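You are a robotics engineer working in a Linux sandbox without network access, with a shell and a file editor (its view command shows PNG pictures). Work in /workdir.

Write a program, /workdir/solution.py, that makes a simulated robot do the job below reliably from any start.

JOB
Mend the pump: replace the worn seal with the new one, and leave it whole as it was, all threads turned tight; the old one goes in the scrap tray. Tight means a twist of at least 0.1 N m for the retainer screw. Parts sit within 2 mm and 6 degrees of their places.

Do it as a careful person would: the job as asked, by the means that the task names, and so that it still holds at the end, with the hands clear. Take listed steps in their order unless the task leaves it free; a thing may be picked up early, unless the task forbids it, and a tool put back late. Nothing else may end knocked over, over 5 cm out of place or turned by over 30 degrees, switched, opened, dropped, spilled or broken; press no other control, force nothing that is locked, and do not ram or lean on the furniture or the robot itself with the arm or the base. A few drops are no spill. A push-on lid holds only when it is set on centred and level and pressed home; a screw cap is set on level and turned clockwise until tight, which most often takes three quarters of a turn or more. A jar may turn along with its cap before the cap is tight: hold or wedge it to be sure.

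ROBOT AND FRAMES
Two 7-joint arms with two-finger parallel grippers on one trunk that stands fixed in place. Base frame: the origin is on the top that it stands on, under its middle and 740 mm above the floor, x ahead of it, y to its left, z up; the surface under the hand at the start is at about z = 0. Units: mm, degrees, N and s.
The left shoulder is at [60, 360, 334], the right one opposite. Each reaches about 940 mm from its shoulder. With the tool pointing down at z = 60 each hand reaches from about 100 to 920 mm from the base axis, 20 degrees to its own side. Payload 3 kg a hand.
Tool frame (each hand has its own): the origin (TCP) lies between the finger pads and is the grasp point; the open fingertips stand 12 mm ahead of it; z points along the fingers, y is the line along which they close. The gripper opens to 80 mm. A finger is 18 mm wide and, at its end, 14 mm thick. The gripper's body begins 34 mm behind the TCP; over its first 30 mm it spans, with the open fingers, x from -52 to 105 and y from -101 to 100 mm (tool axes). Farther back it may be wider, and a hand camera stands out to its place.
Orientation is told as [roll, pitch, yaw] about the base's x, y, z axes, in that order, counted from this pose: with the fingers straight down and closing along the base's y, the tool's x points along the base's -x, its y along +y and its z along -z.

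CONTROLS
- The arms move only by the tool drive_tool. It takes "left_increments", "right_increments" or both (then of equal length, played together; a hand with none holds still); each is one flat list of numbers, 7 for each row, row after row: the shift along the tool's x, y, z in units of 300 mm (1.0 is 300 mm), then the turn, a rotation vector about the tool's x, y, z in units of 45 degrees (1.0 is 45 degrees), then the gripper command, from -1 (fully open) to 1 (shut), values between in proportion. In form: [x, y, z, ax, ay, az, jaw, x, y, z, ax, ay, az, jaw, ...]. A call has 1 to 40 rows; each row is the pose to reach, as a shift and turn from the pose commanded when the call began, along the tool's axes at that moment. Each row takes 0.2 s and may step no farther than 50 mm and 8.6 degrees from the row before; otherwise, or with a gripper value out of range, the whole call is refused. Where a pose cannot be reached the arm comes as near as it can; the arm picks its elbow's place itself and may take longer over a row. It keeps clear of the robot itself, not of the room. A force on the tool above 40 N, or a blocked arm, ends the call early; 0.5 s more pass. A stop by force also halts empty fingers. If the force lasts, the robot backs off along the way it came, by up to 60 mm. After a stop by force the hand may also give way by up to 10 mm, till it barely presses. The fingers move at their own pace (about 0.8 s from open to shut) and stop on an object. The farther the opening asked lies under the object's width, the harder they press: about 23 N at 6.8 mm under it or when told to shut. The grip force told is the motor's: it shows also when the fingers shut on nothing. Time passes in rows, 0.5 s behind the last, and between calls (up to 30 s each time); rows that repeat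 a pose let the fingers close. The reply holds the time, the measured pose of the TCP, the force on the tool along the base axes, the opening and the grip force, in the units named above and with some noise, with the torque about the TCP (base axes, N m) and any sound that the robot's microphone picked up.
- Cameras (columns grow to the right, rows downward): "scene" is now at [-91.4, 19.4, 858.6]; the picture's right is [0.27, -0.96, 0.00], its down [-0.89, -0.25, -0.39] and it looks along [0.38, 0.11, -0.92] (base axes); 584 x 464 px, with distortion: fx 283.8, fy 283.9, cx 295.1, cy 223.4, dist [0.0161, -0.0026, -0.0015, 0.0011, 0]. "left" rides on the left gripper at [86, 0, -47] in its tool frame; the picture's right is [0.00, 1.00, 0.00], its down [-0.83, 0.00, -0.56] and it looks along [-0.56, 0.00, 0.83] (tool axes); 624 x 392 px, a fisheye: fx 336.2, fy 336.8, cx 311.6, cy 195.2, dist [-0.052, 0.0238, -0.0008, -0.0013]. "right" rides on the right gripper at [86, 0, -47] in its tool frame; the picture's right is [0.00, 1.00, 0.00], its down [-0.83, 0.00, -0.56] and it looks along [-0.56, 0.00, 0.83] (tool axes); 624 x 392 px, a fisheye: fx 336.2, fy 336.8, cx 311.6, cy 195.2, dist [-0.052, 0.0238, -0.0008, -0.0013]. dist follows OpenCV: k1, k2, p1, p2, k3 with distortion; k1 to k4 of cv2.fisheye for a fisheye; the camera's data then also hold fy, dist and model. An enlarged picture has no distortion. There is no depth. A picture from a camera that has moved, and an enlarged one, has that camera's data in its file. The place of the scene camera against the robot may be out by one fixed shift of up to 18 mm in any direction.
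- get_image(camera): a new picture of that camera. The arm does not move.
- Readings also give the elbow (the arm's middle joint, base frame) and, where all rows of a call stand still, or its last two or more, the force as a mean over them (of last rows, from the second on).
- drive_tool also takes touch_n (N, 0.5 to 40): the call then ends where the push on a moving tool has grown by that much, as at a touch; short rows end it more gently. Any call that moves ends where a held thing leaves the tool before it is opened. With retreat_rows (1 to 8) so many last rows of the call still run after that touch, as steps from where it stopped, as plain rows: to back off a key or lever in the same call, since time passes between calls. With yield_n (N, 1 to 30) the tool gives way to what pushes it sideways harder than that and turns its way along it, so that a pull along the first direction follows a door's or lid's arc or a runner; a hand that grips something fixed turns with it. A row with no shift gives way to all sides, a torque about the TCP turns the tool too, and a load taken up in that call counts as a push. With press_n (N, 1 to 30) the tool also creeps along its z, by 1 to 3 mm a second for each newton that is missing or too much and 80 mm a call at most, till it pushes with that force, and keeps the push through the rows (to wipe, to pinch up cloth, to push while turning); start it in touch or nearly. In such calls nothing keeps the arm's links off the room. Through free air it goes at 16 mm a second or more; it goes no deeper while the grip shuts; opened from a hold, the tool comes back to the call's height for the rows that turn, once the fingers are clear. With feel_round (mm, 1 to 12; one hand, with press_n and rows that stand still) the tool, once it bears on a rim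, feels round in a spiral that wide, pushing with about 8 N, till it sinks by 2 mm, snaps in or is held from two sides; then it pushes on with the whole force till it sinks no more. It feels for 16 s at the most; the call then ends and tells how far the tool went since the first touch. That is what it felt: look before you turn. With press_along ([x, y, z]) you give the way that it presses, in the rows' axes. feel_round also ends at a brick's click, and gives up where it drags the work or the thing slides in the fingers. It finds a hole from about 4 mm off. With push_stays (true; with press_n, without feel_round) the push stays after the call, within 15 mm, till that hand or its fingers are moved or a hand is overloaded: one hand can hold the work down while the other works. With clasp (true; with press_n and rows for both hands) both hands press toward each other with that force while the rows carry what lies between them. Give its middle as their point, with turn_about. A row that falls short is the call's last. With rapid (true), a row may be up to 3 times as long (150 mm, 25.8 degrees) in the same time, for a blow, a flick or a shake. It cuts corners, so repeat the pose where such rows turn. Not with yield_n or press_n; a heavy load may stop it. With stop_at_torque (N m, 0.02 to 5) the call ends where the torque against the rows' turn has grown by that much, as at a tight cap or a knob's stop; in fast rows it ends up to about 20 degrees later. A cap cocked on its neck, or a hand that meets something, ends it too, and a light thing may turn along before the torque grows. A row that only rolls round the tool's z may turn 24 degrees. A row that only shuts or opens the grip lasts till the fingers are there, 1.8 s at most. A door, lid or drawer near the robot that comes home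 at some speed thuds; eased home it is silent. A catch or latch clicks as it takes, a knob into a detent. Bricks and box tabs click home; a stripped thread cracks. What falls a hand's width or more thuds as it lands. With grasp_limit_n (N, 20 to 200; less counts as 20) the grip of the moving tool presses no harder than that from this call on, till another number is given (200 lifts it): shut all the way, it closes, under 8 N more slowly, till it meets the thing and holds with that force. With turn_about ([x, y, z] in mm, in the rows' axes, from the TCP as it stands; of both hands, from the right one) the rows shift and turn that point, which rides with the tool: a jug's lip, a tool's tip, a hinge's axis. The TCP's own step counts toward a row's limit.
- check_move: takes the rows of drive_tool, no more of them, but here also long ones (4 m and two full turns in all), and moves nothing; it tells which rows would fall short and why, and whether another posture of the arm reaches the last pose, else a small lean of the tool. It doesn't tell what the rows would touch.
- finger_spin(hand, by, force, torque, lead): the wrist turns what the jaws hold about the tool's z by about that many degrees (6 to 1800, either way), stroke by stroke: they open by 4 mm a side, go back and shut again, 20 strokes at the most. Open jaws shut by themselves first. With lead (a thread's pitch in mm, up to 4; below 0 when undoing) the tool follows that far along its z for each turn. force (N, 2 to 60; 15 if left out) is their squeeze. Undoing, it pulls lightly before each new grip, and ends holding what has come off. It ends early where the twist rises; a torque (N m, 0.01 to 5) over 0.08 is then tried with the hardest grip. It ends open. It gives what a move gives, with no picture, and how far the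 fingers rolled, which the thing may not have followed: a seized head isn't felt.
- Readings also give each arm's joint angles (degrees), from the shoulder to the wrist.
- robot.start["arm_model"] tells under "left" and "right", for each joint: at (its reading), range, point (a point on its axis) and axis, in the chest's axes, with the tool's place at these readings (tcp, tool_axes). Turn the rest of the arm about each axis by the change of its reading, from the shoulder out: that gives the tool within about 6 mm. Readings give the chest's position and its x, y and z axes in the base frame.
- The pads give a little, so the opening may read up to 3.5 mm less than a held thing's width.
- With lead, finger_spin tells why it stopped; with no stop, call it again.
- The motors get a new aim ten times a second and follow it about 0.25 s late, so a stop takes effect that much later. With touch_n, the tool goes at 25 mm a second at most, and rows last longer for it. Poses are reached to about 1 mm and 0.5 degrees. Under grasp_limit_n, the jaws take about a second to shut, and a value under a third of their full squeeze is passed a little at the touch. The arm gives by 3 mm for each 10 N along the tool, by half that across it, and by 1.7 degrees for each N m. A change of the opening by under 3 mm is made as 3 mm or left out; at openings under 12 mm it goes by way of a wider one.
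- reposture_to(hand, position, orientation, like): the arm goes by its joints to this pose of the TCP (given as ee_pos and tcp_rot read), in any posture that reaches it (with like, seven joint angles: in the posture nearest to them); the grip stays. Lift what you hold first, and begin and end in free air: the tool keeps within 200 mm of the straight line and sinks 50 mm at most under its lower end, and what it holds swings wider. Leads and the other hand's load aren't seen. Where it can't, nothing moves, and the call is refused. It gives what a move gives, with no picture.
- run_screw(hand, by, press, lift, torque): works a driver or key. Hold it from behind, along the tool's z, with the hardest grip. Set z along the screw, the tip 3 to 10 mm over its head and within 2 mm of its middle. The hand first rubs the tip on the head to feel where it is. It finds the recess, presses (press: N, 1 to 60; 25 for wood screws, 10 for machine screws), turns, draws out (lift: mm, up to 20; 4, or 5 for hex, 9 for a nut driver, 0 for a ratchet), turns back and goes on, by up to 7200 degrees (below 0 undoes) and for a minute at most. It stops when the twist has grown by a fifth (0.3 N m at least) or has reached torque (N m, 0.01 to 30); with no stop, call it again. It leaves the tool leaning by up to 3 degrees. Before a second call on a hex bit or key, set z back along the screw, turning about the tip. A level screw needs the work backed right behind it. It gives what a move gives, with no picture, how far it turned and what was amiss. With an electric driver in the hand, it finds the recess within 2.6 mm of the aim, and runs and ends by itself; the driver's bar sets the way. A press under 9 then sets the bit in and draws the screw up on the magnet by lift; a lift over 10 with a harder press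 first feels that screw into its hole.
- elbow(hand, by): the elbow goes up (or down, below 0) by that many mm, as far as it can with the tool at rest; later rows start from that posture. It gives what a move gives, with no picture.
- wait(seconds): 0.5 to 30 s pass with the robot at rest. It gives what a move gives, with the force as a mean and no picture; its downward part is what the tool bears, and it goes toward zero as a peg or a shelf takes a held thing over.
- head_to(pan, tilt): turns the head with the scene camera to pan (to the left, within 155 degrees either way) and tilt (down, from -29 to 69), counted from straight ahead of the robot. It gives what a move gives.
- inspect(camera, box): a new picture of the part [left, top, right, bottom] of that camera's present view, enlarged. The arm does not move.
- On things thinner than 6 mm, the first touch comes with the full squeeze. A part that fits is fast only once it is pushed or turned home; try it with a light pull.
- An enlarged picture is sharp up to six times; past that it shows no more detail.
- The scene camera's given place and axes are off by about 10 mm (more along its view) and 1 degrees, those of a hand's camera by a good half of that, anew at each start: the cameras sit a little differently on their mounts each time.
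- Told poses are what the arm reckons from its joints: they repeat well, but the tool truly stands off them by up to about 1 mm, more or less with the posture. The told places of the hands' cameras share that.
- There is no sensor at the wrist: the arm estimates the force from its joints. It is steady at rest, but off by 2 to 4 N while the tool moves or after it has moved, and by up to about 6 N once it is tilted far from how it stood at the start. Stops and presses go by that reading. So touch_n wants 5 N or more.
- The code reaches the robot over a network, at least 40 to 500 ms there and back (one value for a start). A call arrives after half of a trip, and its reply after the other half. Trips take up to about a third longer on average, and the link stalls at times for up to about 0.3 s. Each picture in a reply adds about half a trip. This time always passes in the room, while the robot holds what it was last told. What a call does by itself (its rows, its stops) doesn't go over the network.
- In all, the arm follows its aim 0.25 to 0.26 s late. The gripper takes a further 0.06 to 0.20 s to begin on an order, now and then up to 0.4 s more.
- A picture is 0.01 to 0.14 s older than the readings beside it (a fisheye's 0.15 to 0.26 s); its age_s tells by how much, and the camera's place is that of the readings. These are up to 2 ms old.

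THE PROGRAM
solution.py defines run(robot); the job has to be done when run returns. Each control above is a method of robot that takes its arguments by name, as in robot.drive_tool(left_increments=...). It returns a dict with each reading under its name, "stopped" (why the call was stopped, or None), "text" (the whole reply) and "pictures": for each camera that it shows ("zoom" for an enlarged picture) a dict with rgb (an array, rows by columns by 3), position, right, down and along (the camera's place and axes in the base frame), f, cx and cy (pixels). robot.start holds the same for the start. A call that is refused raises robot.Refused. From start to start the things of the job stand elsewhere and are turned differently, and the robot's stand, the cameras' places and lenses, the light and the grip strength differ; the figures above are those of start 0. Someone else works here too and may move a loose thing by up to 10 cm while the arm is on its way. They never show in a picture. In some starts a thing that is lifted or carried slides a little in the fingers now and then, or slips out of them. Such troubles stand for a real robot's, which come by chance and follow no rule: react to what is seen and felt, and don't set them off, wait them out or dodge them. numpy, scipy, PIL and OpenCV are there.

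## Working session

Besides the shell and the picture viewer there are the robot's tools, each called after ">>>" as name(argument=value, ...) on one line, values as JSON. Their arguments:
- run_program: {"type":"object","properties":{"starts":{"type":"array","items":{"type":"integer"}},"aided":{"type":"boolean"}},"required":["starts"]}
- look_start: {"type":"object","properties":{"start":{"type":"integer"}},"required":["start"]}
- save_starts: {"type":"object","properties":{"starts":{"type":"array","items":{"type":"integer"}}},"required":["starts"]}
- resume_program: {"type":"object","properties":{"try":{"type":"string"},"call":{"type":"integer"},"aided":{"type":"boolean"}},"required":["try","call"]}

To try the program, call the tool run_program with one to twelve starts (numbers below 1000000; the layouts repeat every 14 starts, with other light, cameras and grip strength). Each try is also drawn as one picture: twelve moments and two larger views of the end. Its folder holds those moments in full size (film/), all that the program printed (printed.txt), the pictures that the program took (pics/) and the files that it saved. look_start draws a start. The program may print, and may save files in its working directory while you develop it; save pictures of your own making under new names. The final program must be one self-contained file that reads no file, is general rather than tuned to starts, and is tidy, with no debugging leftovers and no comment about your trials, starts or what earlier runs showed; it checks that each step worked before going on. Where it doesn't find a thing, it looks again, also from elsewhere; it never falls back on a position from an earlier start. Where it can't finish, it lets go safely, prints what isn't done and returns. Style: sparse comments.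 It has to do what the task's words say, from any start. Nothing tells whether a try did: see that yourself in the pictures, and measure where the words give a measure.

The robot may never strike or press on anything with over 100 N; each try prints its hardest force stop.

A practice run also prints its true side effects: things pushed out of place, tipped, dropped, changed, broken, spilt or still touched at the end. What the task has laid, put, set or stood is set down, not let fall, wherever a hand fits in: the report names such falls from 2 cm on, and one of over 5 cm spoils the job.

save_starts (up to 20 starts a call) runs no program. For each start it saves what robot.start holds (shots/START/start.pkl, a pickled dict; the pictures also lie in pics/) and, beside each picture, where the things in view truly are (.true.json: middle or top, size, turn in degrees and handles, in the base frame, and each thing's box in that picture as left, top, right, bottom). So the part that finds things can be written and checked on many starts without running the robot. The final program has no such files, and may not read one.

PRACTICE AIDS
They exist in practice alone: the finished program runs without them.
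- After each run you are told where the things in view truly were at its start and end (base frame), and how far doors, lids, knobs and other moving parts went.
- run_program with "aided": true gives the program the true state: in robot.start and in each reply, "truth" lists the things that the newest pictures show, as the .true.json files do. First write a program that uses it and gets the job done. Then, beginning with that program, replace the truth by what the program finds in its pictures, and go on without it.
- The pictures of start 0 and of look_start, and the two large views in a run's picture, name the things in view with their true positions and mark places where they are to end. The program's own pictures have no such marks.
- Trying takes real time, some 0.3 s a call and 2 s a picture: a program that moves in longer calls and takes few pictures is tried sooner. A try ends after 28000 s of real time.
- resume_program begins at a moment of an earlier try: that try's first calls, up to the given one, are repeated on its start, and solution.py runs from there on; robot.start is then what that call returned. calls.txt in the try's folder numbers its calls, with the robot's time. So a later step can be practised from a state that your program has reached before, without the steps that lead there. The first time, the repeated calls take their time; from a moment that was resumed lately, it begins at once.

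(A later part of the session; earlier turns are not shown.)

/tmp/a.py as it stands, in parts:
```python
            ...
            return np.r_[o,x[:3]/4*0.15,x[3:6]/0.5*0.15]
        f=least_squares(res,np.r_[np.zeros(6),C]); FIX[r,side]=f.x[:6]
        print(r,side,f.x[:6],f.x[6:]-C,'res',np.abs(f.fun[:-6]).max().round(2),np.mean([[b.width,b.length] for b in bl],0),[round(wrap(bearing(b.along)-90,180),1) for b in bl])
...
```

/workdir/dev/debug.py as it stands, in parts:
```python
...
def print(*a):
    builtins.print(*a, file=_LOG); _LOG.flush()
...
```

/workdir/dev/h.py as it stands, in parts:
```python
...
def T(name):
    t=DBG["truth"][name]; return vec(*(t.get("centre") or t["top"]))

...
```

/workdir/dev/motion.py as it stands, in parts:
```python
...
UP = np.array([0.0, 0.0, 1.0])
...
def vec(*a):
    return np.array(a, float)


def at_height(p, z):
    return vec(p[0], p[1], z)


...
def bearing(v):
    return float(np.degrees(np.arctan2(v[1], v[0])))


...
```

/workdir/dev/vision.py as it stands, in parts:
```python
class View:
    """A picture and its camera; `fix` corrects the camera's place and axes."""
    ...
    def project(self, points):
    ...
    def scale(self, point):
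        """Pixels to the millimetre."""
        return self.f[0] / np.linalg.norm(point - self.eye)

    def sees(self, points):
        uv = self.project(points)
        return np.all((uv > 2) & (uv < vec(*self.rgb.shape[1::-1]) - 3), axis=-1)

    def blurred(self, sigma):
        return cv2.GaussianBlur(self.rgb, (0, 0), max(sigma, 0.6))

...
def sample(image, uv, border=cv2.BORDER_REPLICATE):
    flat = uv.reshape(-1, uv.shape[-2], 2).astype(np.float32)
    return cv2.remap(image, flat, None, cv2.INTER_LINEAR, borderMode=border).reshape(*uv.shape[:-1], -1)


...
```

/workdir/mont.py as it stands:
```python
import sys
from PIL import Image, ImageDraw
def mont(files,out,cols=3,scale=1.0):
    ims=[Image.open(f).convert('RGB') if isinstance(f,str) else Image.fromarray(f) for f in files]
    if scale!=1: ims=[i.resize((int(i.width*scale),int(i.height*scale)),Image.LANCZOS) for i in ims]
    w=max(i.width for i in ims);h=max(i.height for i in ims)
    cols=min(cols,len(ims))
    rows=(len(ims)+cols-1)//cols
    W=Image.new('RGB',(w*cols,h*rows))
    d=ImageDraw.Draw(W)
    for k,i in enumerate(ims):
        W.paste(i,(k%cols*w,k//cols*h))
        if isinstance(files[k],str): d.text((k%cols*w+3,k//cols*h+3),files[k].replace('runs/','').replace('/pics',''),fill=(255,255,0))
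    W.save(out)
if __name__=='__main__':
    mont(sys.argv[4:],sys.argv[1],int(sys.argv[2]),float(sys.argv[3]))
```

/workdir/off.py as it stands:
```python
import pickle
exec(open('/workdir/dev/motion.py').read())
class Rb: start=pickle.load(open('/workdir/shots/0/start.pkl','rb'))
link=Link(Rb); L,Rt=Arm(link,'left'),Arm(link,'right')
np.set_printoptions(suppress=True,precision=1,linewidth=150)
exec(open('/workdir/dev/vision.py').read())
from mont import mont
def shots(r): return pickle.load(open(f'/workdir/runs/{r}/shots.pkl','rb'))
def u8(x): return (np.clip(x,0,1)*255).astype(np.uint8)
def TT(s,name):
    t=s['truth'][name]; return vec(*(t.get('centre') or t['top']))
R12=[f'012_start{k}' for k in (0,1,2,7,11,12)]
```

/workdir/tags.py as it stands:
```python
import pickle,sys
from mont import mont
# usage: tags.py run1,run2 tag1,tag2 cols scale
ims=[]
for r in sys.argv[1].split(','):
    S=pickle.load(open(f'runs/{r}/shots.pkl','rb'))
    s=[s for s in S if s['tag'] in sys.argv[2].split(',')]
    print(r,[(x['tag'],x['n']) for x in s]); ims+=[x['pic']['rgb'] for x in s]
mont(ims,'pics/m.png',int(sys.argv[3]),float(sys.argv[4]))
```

```bash
cd /workdir && python3 - < /tmp/a.py
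```

```text
012_start0 right [ 2.25 -2.47  7.51 -0.11  0.43  0.03] [0.94 0.67 4.01] res 0.05 [10.97 32.62] [-0.3, 0.3, -0.2, -0.4, -0.2]
012_start0 left [  0.96   6.8  -10.19  -0.21   0.19   0.05] [0.38 0.34 4.86] res 0.08 [ 9.55 28.35] [0.0, 0.0, -0.1, -0.2, -0.0]
012_start1 right [-6.34  0.61  0.32  0.14  0.11 -0.36] [-0.21  1.46  4.23] res 0.08 [10.57 30.94] [0.3, 0.6, 0.3, 0.5, 0.6]
012_start1 left [-0.62  3.94  5.23 -0.19  0.23 -0.15] [-0.33  1.45  6.04] res 0.14 [11.01 32.23] [0.0, 0.1, -0.0, 0.1, 0.6]
012_start2 right [-0.18 -5.78 -9.49 -0.52  0.08 -0.38] [-0.39  0.67  3.99] res 0.11 [10.18 29.9 ] [0.5, 0.9, 0.8, 0.8, 1.0]
012_start2 left [-0.64 -2.96  0.32 -0.4  -0.26 -0.03] [-0.41  0.15  4.26] res 0.06 [10.78 31.73] [-0.0, 0.4, 0.2, 0.1, 0.4]
012_start7 right [-1.98  4.58  1.38  0.17  0.14 -0.31] [0.75 0.42 4.12] res 0.06 [10.14 30.51] [0.3, 0.4, 0.2, 0.4, 0.5]
012_start7 left [-0.64 -5.8  -2.16  0.45  0.56  0.05] [ 0.45 -0.25  4.36] res 0.11 [10.4  30.92] [0.2, -0.0, -0.1, -0.0, -0.0]
012_start11 right [ 2.61  1.65  3.23  0.22  0.32 -0.45] [-0.96 -0.3   4.44] res 0.11 [10.75 31.31] [0.2, 0.5, 0.2, 0.3, 0.5]
012_start11 left [  3.36  -5.62 -10.9   -0.62  -0.05   0.08] [-0.78  0.31  4.27] res 0.07 [10.15 29.93] [0.0, 0.3, 0.1, 0.2, 0.5]
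012_start12 right [ 6.34  1.28  4.68 -0.05 -0.19 -0.33] [-1.46 -1.    3.32] res 0.03 [10.66 31.48] [0.0, 0.0, 0.1, 0.3, 0.4]
012_start12 left [ 0.5   1.29 -2.16 -0.38 -0.38 -0.74] [-1.79  0.01  3.7 ] res 0.08 [10.45 30.65] [0.4, 1.2, 1.1, 0.8, 0.8]
[0.5  0.56 0.58 0.2  0.15 0.17 0.14 0.15 0.54]
```

```bash
cd /workdir && sed -i 's/154.5/158.5/; s/FIX\[r,side\]=f.x\[:6\]/FIX[r,side]=f.x/; s/^        print(r,side.*/        vs=[View(s["pic"],f.x[:6]) for s in ss]; bl=[reed(v,f.x[6:]) for v in vs]; print(r,side,f.x[6:]-C,np.mean([[b.width,b.length] for b in bl],0),[round(wrap(bearing(b.along)-90,180),1) for b in bl])/' /tmp/a.py && python3 - < /tmp/a.py | head -4 && cat >> off.py <<'E'
FIX=pickle.load(open('/workdir/dev/fix.pkl','rb'))
def VW(r,s): return View(s['pic'],FIX[r,s['side']][:6])
E
cat > /tmp/b.py <<'E'
from off import *
from scipy.ndimage import maximum_filter
def acc(tags,rs,zs,arc):
    A=np.zeros((len(zs),len(rs))); n=0
    for r in R12:
        C=at_height(FIX[r,'left'][6:],0); seen=set()
        for s in shots(r):
            if s['tag'] not in tags or s['tag'] in seen or (r in('012_start11','012_start12') and s['tag'] not in('cal','stack','cyl_near')): continue
            if s['tag']!='cal': seen.add(s['tag'])
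            if s['side']!='left': continue
            v=VW(r,s); im=np.sqrt(v.blurred(1.2)); a=np.radians(bearing(v.eye-C)+np.linspace(-arc,arc,48))
            d=np.c_[np.cos(a),np.sin(a),0*a]; t=np.c_[-np.sin(a),np.cos(a),0*a]
            P=C+rs[None,:,None,None]*d+zs[:,None,None,None]*UP
            uv=v.project(P); tt=v.project(P+t*.1)-uv; nn=tt[...,::-1]*[1,-1]; nn/=np.linalg.norm(nn,axis=-1,keepdims=True)
            g=np.linalg.norm(sample(im,uv+nn)-sample(im,uv-nn),axis=-1)
            A+=(g/(g+0.06)).mean(-1); n+=1
    A/=n
    pk=np.argwhere((A==maximum_filter(A,5)))
    pk=sorted(pk,key=lambda p:-A[tuple(p)])[:14]
    print(tags,arc,n,[(round(float(rs[j]),1),round(float(zs[i]),1),round(float(A[i,j]),2)) for i,j in pk])
for arc in (176,100):
    acc(['cal','cyl_near'],np.arange(22,31,.2),np.arange(108,161,.2),arc)
    acc(['stack'],np.arange(3,23,.15),np.arange(126,153,.2),arc)
    acc(['worn_near','worn_grip'],np.arange(2,23,.15),np.arange(122,142,.2),arc)
    acc(['bare'],np.arange(2,23,.15),np.arange(118,142,.2),arc)
E
python3 - < /tmp/b.py
```

```text
012_start0 right [0.97 0.67 0.12] [10.02 29.8 ] [-0.4, -0.2, -0.3, -0.4, -0.2]
012_start0 left [0.39 0.32 0.84] [ 9.97 29.7 ] [-0.1, -0.0, -0.0, -0.0, -0.1]
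012_start1 right [-0.18  1.46  0.27] [10.25 30.02] [-0.1, 0.3, 0.0, -0.1, 0.0]
012_start1 left [-0.33  1.43  2.01] [10.32 30.15] [-0.1, -0.1, -0.2, -0.0, 0.2]
['cal', 'cyl_near'] 176 36 [(26.0, 157.6, 0.59), (25.0, 158.6, 0.56), (28.6, 149.4, 0.36), (28.4, 150.8, 0.34), (28.6, 127.6, 0.33), (28.6, 133.6, 0.32), (28.6, 131.2, 0.32), (29.8, 153.4, 0.31), (30.6, 152.8, 0.31), (28.8, 145.8, 0.3), (28.6, 139.4, 0.3), (30.4, 148.6, 0.29), (30.6, 148.0, 0.29), (28.8, 137.6, 0.29)]
['stack'] 176 6 [(19.3, 138.0, 0.58), (19.8, 139.0, 0.56), (12.9, 146.6, 0.55), (3.0, 151.0, 0.54), (21.0, 138.8, 0.53), (5.4, 149.4, 0.52), (4.3, 150.8, 0.49), (4.5, 143.0, 0.49), (4.9, 143.6, 0.49), (5.7, 147.2, 0.42), (5.5, 147.8, 0.41), (21.7, 132.0, 0.41), (21.4, 131.2, 0.41), (3.7, 149.8, 0.4)]
['worn_near', 'worn_grip'] 176 8 [(10.1, 134.8, 0.65), (3.8, 134.8, 0.62), (2.7, 133.8, 0.61), (11.0, 133.8, 0.56), (20.6, 138.6, 0.51), (11.4, 132.8, 0.43), (11.0, 131.4, 0.41), (20.4, 127.6, 0.38), (21.3, 131.2, 0.38), (18.8, 140.8, 0.35), (7.5, 127.8, 0.35), (22.1, 132.4, 0.35), (19.8, 129.4, 0.34), (9.5, 129.4, 0.34)]
['bare'] 176 4 [(3.0, 133.2, 0.55), (10.2, 135.0, 0.39), (10.7, 133.6, 0.36), (9.3, 125.2, 0.34), (11.3, 133.0, 0.34), (10.5, 127.2, 0.33), (21.0, 129.2, 0.33), (11.0, 128.2, 0.33), (20.1, 131.2, 0.32), (8.1, 123.0, 0.32), (6.8, 121.4, 0.31), (3.6, 125.2, 0.28), (6.0, 128.4, 0.28), (4.5, 124.2, 0.28)]
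['cal', 'cyl_near'] 100 36 [(26.0, 157.6, 0.58), (25.0, 158.8, 0.54), (28.6, 149.2, 0.51), (28.6, 127.6, 0.49), (28.6, 145.4, 0.47), (26.2, 152.8, 0.46), (28.6, 133.4, 0.46), (28.6, 131.2, 0.46), (28.6, 139.4, 0.46), (28.6, 143.2, 0.45), (28.6, 137.2, 0.45), (26.6, 127.4, 0.41), (26.6, 133.4, 0.41), (27.2, 140.6, 0.41)]
['stack'] 100 6 [(19.3, 137.6, 0.67), (19.3, 138.2, 0.67), (5.1, 144.0, 0.63), (4.3, 143.0, 0.61), (20.1, 139.0, 0.58), (20.8, 140.4, 0.56), (3.0, 151.4, 0.55), (21.4, 130.6, 0.54), (21.4, 131.2, 0.53), (21.1, 139.2, 0.51), (20.4, 137.8, 0.5), (4.3, 150.8, 0.5), (12.9, 146.6, 0.5), (5.4, 149.6, 0.45)]
['worn_near', 'worn_grip'] 100 8 [(3.8, 134.8, 0.66), (10.1, 134.8, 0.65), (2.9, 133.8, 0.61), (11.0, 131.4, 0.57), (11.0, 133.6, 0.57), (21.5, 131.6, 0.49), (20.7, 139.0, 0.46), (20.3, 138.2, 0.46), (8.4, 128.8, 0.44), (19.8, 138.0, 0.43), (19.8, 126.6, 0.41), (20.9, 128.6, 0.38), (4.7, 125.6, 0.35), (3.5, 124.4, 0.34)]
['bare'] 100 4 [(3.2, 133.6, 0.61), (10.8, 128.0, 0.49), (10.2, 135.2, 0.43), (19.7, 126.4, 0.38), (10.5, 133.0, 0.37), (10.7, 130.2, 0.35), (20.3, 127.6, 0.34), (10.8, 131.2, 0.34), (5.1, 118.6, 0.34), (11.1, 134.0, 0.33), (11.1, 134.8, 0.33), (2.0, 137.2, 0.33), (11.3, 133.2, 0.33), (11.3, 132.0, 0.33)]
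```

```bash
cd /workdir && cat >> dev/vision.py <<'E'


class Shape:
    """A turned part: its rims (radius, height), its solid rings and any further lines."""

    def __init__(self, rims, rings, lines=()):
        lines = [circle(r, z) for r, z in rims] + list(lines)
        self.points = np.vstack(lines)
        self.tangents = np.vstack([np.gradient(line, axis=0) for line in lines])
        self.rings = np.array(rings, float)

    def visible(self, eye):
        ray = (eye - self.points) / np.linalg.norm(eye - self.points, axis=1, keepdims=True)
        on_ray = self.points + np.arange(0.8, 70, 0.5)[:, None, None] * ray
        r, z = np.linalg.norm(on_ray[..., :2], axis=-1)[..., None], on_ray[..., 2:]
        inner, outer, foot, top = self.rings.T
        return ~np.any((r >= inner) & (r < outer - 0.2) & (z > foot) & (z < top - 0.2), axis=(0, 2))


def circle(radius, z, centre=(0, 0), arc=(0, 360)):
    a = np.radians(np.arange(*arc, 360 / int(14 + 1.6 * radius)))
    return np.c_[centre[0] + radius * np.cos(a), centre[1] + radius * np.sin(a), np.full(len(a), z)]


def edge_field(view):
    """Thin edges, each as its strength times its doubled direction."""
    image = np.sqrt(view.blurred(1.2) + 0.01)
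    gx, gy = cv2.Sobel(image, cv2.CV_32F, 1, 0), cv2.Sobel(image, cv2.CV_32F, 0, 1)
    power = (gx**2 + gy**2).mean(-1) + 1e-12
    floor = 1.5 * np.median(np.sqrt(power)) + 0.008
    thin = cv2.Canny((gx * 4000).astype(np.int16), (gy * 4000).astype(np.int16),
                     2500 * floor, 4500 * floor, L2gradient=True) > 0
    field = np.dstack([(gx**2 - gy**2).mean(-1), 2 * (gx * gy).mean(-1)])
    return (field * (thin / (power + floor**2))[..., None]).astype(np.float32)


class Fit:
    """The pose, within `spread` (mm and degrees, axes of R) of a guess, that lays a shape on the edges."""

    def __init__(self, view, shape, p, spread, R=np.eye(3), pivot=0.0):
        shown = shape.visible(R.T @ (view.eye - p)) & view.sees(p + shape.points @ R.T)
        self.p, self.R, self.score = p, R, 0.0
        if shown.sum() < 12:
            return
        points, field = shape.points[shown], edge_field(view)
        way = view.project(p + (points + 0.1 * shape.tangents[shown]) @ R.T) - view.project(p + points @ R.T)
        doubled = 2 * np.arctan2(way[:, 0], -way[:, 1])
        wanted = np.c_[np.cos(doubled), np.sin(doubled)]

        def poses(x):
            turned = R @ Rot.from_rotvec(x[:, 3:], degrees=True).as_matrix()
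            return p + x[:, :3] @ R.T + pivot * (R[:, 2] - turned[:, :, 2]), turned

        rng, spread = np.random.default_rng(0), np.r_[spread, np.zeros(6 - len(spread))]
        x = rng.uniform(-1, 1, (2500, 6)) * spread
        x[:400] *= 0.25
        for blur in np.geomspace(np.clip(spread[:3].max() / 12, 0.4, 1.5), 0.15, 11):
            sigma = max(blur * view.scale(p), 1.2)
            places, turns = poses(x)
            uv = view.project(places[:, None] + points @ turns.transpose(0, 2, 1))
            met = sample(cv2.GaussianBlur(field, (0, 0), sigma), uv, cv2.BORDER_CONSTANT)
            scores = np.einsum("knc,nc->k", met, wanted) * 2.5 * sigma / len(points)
            best = x[np.argsort(-scores)[:30]]
            a, b, c = best[rng.integers(30, size=(3, 300))]
            jitter = rng.normal(size=(300, 6)) * blur * [0.5, 0.5, 0.5, 1.5, 1.5, 1.5]
            x = np.clip(np.vstack([best, a + rng.uniform(0, 0.9, (300, 1)) * (b - c) + jitter]), -spread, spread)
        (self.p,), (self.R,) = poses(best[:1])
        self.score = float(scores.max())

    @property
    def tilt(self):
        return float(np.degrees(np.arccos(np.clip(self.R[2, 2], -1, 1))))
E
cat > dev/shapes.py <<'E'


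def stroke(a, b, count):
    return np.linspace(vec(*a), vec(*b), count)


REED = [circle(5, 48.4, (0, 10), (0, 180)), circle(5, 48.4, (0, -10), (180, 360)),
        stroke((5, -10, 48.4), (5, 10, 48.4), 24), stroke((-5, -10, 48.4), (-5, 10, 48.4), 24)]
FINS = [(28.5, z) for z in (17, 20.7, 22.8, 26.7, 28.8, 32.7, 34.8, 38.7)]
CYLINDER = Shape([(25, 48), (26, 47), (26, 42.2)] + FINS, [(0, 28.5, 17, 38.7), (0, 26, 0, 47), (0, 25, 0, 48)], REED)
BOSS = [(10.1, 4.2), (11, 3.2), (11, 1.2)]
BORE = [(3.8, 4.2), (2.8, 3.2)]
CUP = [(20.7, 8.1), (19.8, 8.1), (21.5, 0.8)]
WALL = [(19.9, 21.5, 0, 7), (19.9, 20.7, 0, 8), (11.2, 21.5, 0, 1.2)]
KNOB = [(12.2, 15), (12.7, 14.5), (12.7, 4), (18.8, 4), (19.4, 3.4), (19.4, 0.8)]
SEAL = Shape(CUP + [(11.2, 1.3)], WALL)
PISTON = Shape(BOSS + BORE, [(3.8, 10.4, 0, 4.2), (3, 11, 0, 3.2)])
RETAINER = Shape(KNOB, [(0, 19.4, 0, 3.6), (0, 12.7, 0, 14.7)])
E
echo "exec(open('/workdir/dev/shapes.py').read())
def overlay(v,shape,f,col=(0,255,0),im=None):
    im=u8(np.sqrt(v.rgb)).copy() if im is None else im; sh=shape.visible(f.R.T@(v.eye-f.p))
    for u in v.project(f.p+shape.points[sh]@f.R.T): cv2.circle(im,tuple(int(round(a)) for a in np.clip(u,-9999,9999)),1,col,-1)
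    return im" >> off.py
cat > /tmp/c.py <<'E'
from off import *
import time
np.set_printoptions(precision=2)
ims=[]
for r in R12[:4]:
    C=at_height(FIX[r,'left'][6:],0); dz=FIX[r,'left'][8]-158.4; seen=set()
    for s in shots(r):
        m={'cyl_near':(CYLINDER,C+UP*110),'worn_near':(SEAL,C+UP*130),'new_set':(SEAL,C+UP*130),'bare':(PISTON,C+UP*130),'new_near':(SEAL,vec(0,0,16)),'ret2_near':(RETAINER,vec(0,0,0))}.get(s['tag'])
        if not m or s['tag'] in seen: continue
        seen.add(s['tag']); sh,p=m
        if s['tag']=='new_near': p=at_height(TT(s,'new seal'),16)
        if s['tag']=='ret2_near': p=at_height(TT(s,'seal retainer'),0)
        p=p+UP*dz
        v=VW(r,s); t=time.time(); f=Fit(v,sh,p+[3,-2,0],(8,8,2.5)); print(r,s['tag'],f.p-p,round(f.score,2),round(time.time()-t,2))
        if r==R12[1]: ims.append(overlay(v,sh,f))
mont(ims,'pics/m.png',3,1)
E
python3 - < /tmp/c.py
```

```text
012_start0 cyl_near [-0.31  0.15 -0.29] 0.87 0.24
012_start0 worn_near [ 0.17  0.71 -1.74] 0.7 0.11
012_start0 bare [ 0.22  0.46 -0.98] 0.8 0.09
012_start0 new_near [ 0.28 -0.56  1.09] 0.81 0.1
012_start0 new_set [ 0.92 -1.09  1.23] 0.73 0.1
012_start0 ret2_near [ 0.66 -1.03  2.29] 0.52 0.12
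012_start1 cyl_near [ 0.31 -0.78  0.35] 0.77 0.2
012_start1 worn_near [ 0.79 -1.53  2.06] 0.72 0.12
012_start1 bare [ 0.3  -0.61  0.2 ] 0.86 0.1
012_start1 new_near [ 0.4  -0.25  1.95] 0.82 0.11
012_start1 new_set [ 1.42 -1.88  2.05] 0.73 0.1
012_start1 ret2_near [ 0.19 -1.12  2.5 ] 0.48 0.12
012_start2 cyl_near [ 0.16 -0.52  0.44] 0.84 0.18
012_start2 worn_near [-0.16  0.05 -0.57] 0.73 0.11
012_start2 bare [0.27 0.07 0.25] 0.83 0.1
012_start2 new_near [ 0.38 -1.12  2.5 ] 0.85 0.11
012_start2 new_set [ 3. -2.  0.] 0.0 0.0
012_start2 ret2_near [ 0.07 -1.48  2.5 ] 0.47 0.12
012_start7 cyl_near [0.29 0.06 0.43] 0.84 0.21
012_start7 worn_near [-0.4   0.68 -0.73] 0.68 0.11
012_start7 bare [ 0.24  0.27 -1.01] 0.8 0.1
012_start7 new_near [ 1.13 -0.82  1.08] 0.77 0.11
012_start7 new_set [-0.32 -0.2  -0.86] 0.69 0.1
012_start7 ret2_near [ 1.94 -2.25  2.11] 0.46 0.11
```

View /workdir/pics/m.png

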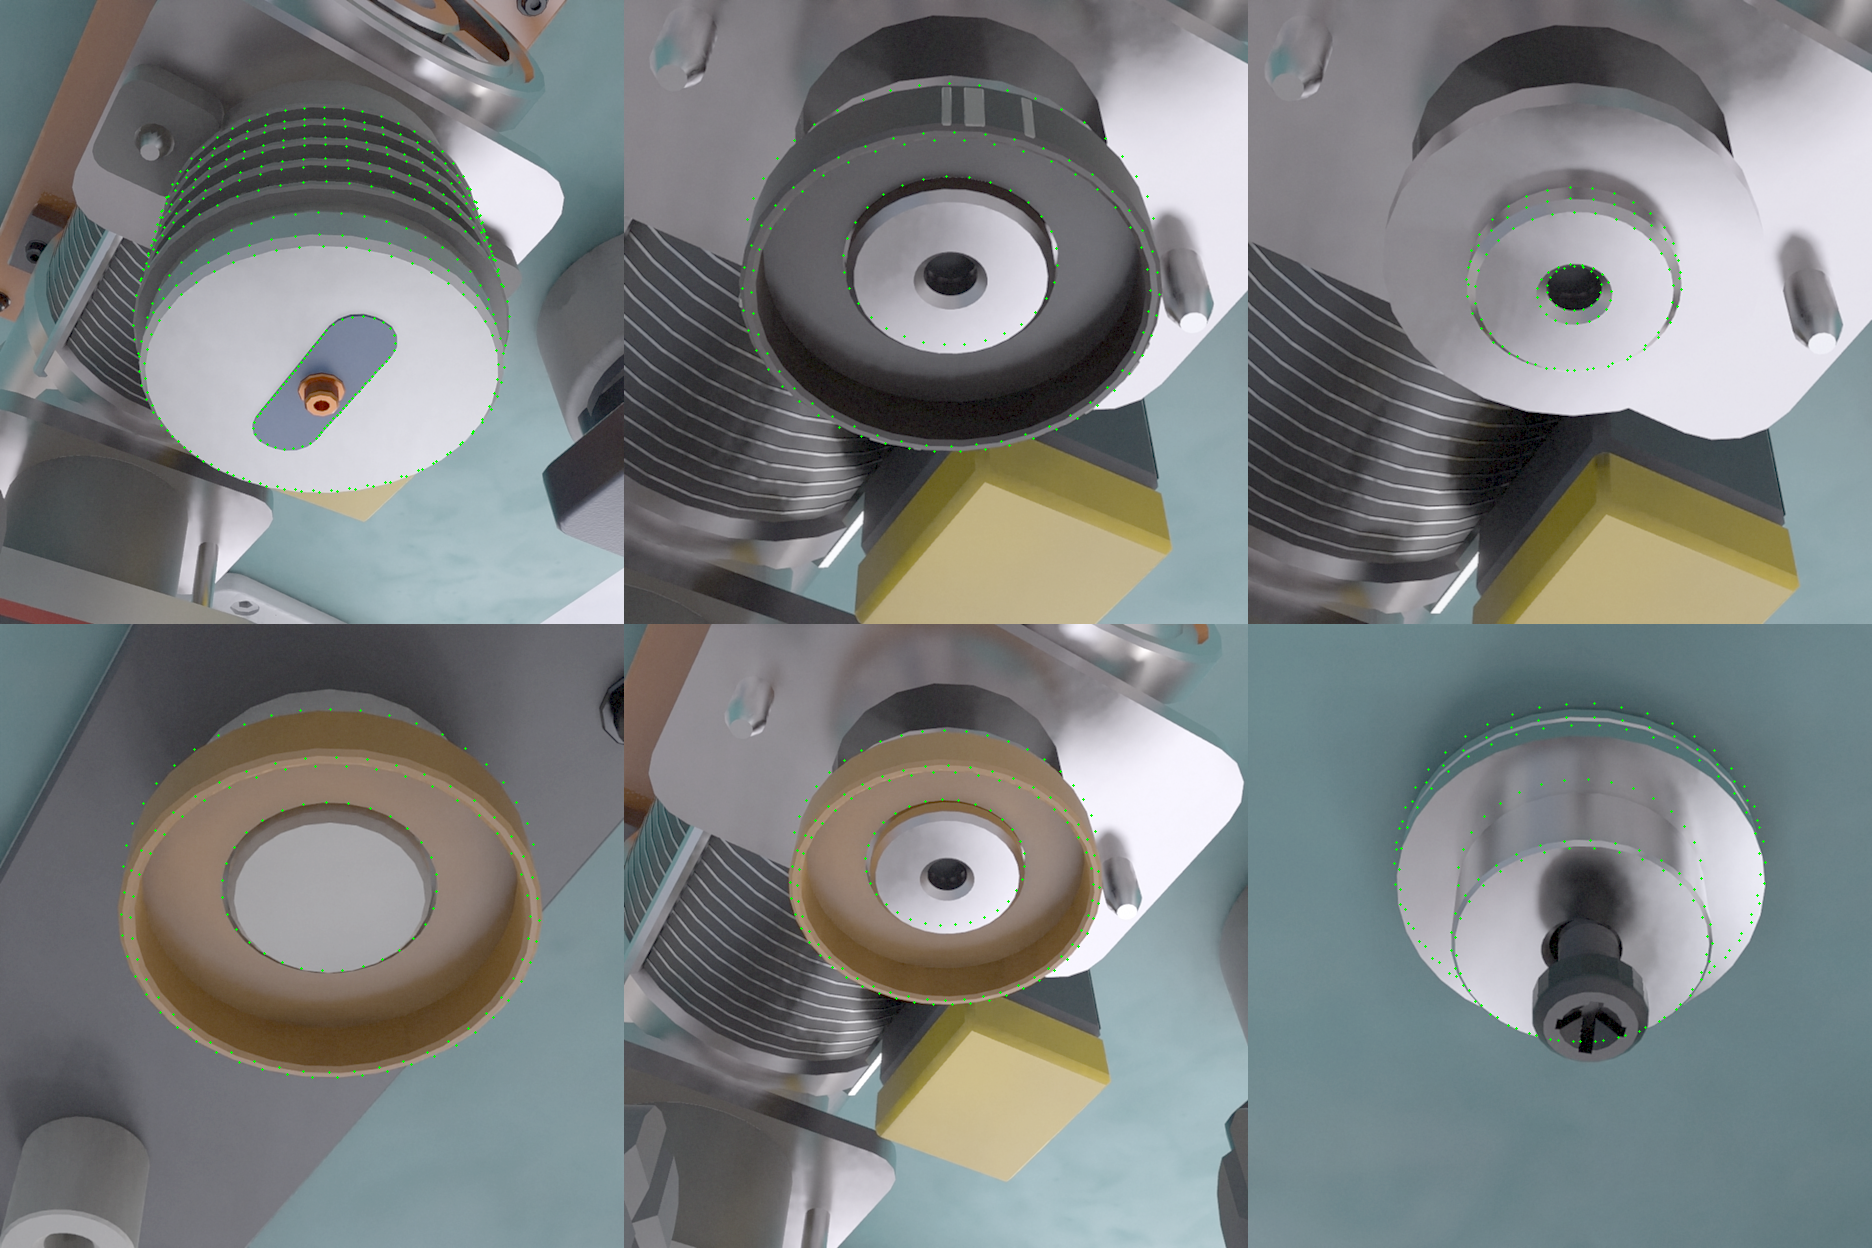

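```bash
cd /workdir && cat >> off.py <<'E'
from scipy.ndimage import maximum_filter
def accum(items,rs,zs,arcs=((-176,176),(-95,95),(85,275)),top=10):
    for arc in arcs:
        A=0
        for v,p,R in items:
            fld=cv2.GaussianBlur(edge_field(v),(0,0),1.2)*3
            a=np.radians(bearing(R.T@(v.eye-p))+np.linspace(*arc,48))
            d=np.c_[np.cos(a),np.sin(a),0*a]@R.T; t=np.c_[-np.sin(a),np.cos(a),0*a]@R.T
            P=p+rs[None,:,None,None]*d+zs[:,None,None,None]*R[:,2]
            uv=v.project(P); w=v.project(P+t*.1)-uv; db=2*np.arctan2(w[...,0],-w[...,1])
            m=sample(fld,uv); A=A+(m[...,0]*np.cos(db)+m[...,1]*np.sin(db)).mean(-1)/len(items)
        pk=sorted(np.argwhere(A==maximum_filter(A,5)),key=lambda p:-A[tuple(p)])[:top]
        print(arc,len(items),' '.join(f'({rs[j]:.2f},{zs[i]:.1f}){A[i,j]:.2f}' for i,j in pk))
E
cat > /tmp/d.py <<'E'
from off import *
np.set_printoptions(precision=2)
TOP=Shape([(21.2,8),(20.4,8)],WALL); KT=Shape([(12.4,15),(12.8,14.6)],[(0,12.7,0,14.7)])
for tags,sh,name,z in ((('new_near','new_grip'),TOP,'new seal',16),(('ret2_near','ret_down'),KT,'seal retainer',0)):
    items=[]
    for r in (R12[0],R12[1],R12[3]):
        dz=FIX[r,'left'][8]-158.4
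        for s in shots(r):
            if s['tag'] in tags:
                v=VW(r,s); p=at_height(TT(s,name),z+dz); f=Fit(v,sh,p,(4,4)); print(f.p-p,round(f.score,2),end=' '); items.append((v,f.p,f.R))
    print(); accum(items,np.arange(9,23,.08),np.arange(-1,16,.1))
accum(items,np.arange(2,7,.08),np.arange(13,28,.1),top=6)
E
python3 - < /tmp/d.py; python3 tags.py 012_start7 new_over,ret_over,ret2_up,cyl_grip,ret_set,stack 3 0.9
```

```text
[ 0.08 -0.29  0.  ] 0.84 [0.44 0.18 0.  ] 0.76 [-0.47  1.2   0.  ] 0.92 [-0.92  1.13  0.  ] 0.82 [ 0.85 -0.47  0.  ] 0.75 [-0.34  0.1   0.  ] 0.73 
(-176, 176) 6 (21.24,8.0)0.83 (20.44,8.0)0.74 (19.96,7.4)0.71 (11.24,2.0)0.69 (20.76,8.4)0.65 (9.96,3.5)0.61 (10.68,2.5)0.61 (21.64,7.4)0.59 (11.48,1.5)0.59 (20.60,6.9)0.54
(-95, 95) 6 (21.16,7.9)0.82 (11.32,2.1)0.70 (20.84,8.6)0.65 (19.88,7.2)0.64 (20.44,8.0)0.61 (9.88,3.4)0.57 (11.40,1.4)0.57 (20.52,6.7)0.52 (20.04,6.0)0.50 (10.20,0.4)0.49
(85, 275) 6 (20.28,8.2)0.89 (19.80,7.6)0.87 (21.24,8.0)0.82 (10.60,2.7)0.74 (11.24,2.1)0.69 (19.88,1.5)0.57 (21.72,6.6)0.56 (18.68,9.1)0.55 (19.16,-1.0)0.35 (17.48,-0.0)0.35
[-0.33  0.56  0.  ] 0.67 [-0.12  0.49  0.  ] 0.64 [-1.07  0.98  0.  ] 0.61 [-1.11  1.03  0.  ] 0.59 [ 0.8  -0.32  0.  ] 0.52 [ 1.08 -0.62  0.  ] 0.57 
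(-176, 176) 6 (12.84,14.6)0.69 (19.24,6.1)0.54 (12.60,15.2)0.53 (19.48,5.6)0.49 (20.04,4.7)0.47 (19.32,2.4)0.41 (19.48,2.7)0.40 (18.84,0.1)0.37 (19.08,0.6)0.37 (20.68,3.8)0.35
(-95, 95) 6 (19.48,2.7)0.78 (12.76,14.5)0.78 (19.32,2.4)0.78 (19.00,0.5)0.71 (18.76,-1.0)0.60 (19.24,-0.2)0.60 (19.08,-0.5)0.60 (19.40,6.3)0.59 (12.76,15.5)0.58 (19.80,0.9)0.58
(85, 275) 6 (12.76,14.8)0.64 (19.32,5.9)0.54 (15.88,10.8)0.20 (21.88,1.6)0.16 (22.44,1.0)0.16 (15.80,13.3)0.09 (16.68,12.2)0.09 (14.84,14.5)0.09 (14.36,14.4)0.08 (13.64,15.7)0.08
(-176, 176) 6 (3.60,25.9)0.43 (3.84,15.0)0.39 (3.12,14.1)0.32 (3.20,26.8)0.31 (3.04,27.5)0.31 (4.64,24.6)0.28
(-95, 95) 6 (3.76,15.0)0.62 (3.12,14.1)0.55 (3.60,25.9)0.50 (2.08,13.0)0.46 (2.40,13.1)0.46 (2.16,26.2)0.33
(85, 275) 6 (3.44,26.4)0.37 (3.60,26.0)0.37 (4.16,25.7)0.35 (3.20,27.4)0.34 (6.16,24.1)0.31 (6.00,25.0)0.29
012_start7 [('cyl_grip', 32), ('stack', 41), ('new_over', 133), ('ret2_up', 151), ('ret_over', 153), ('ret_set', 161)]
```

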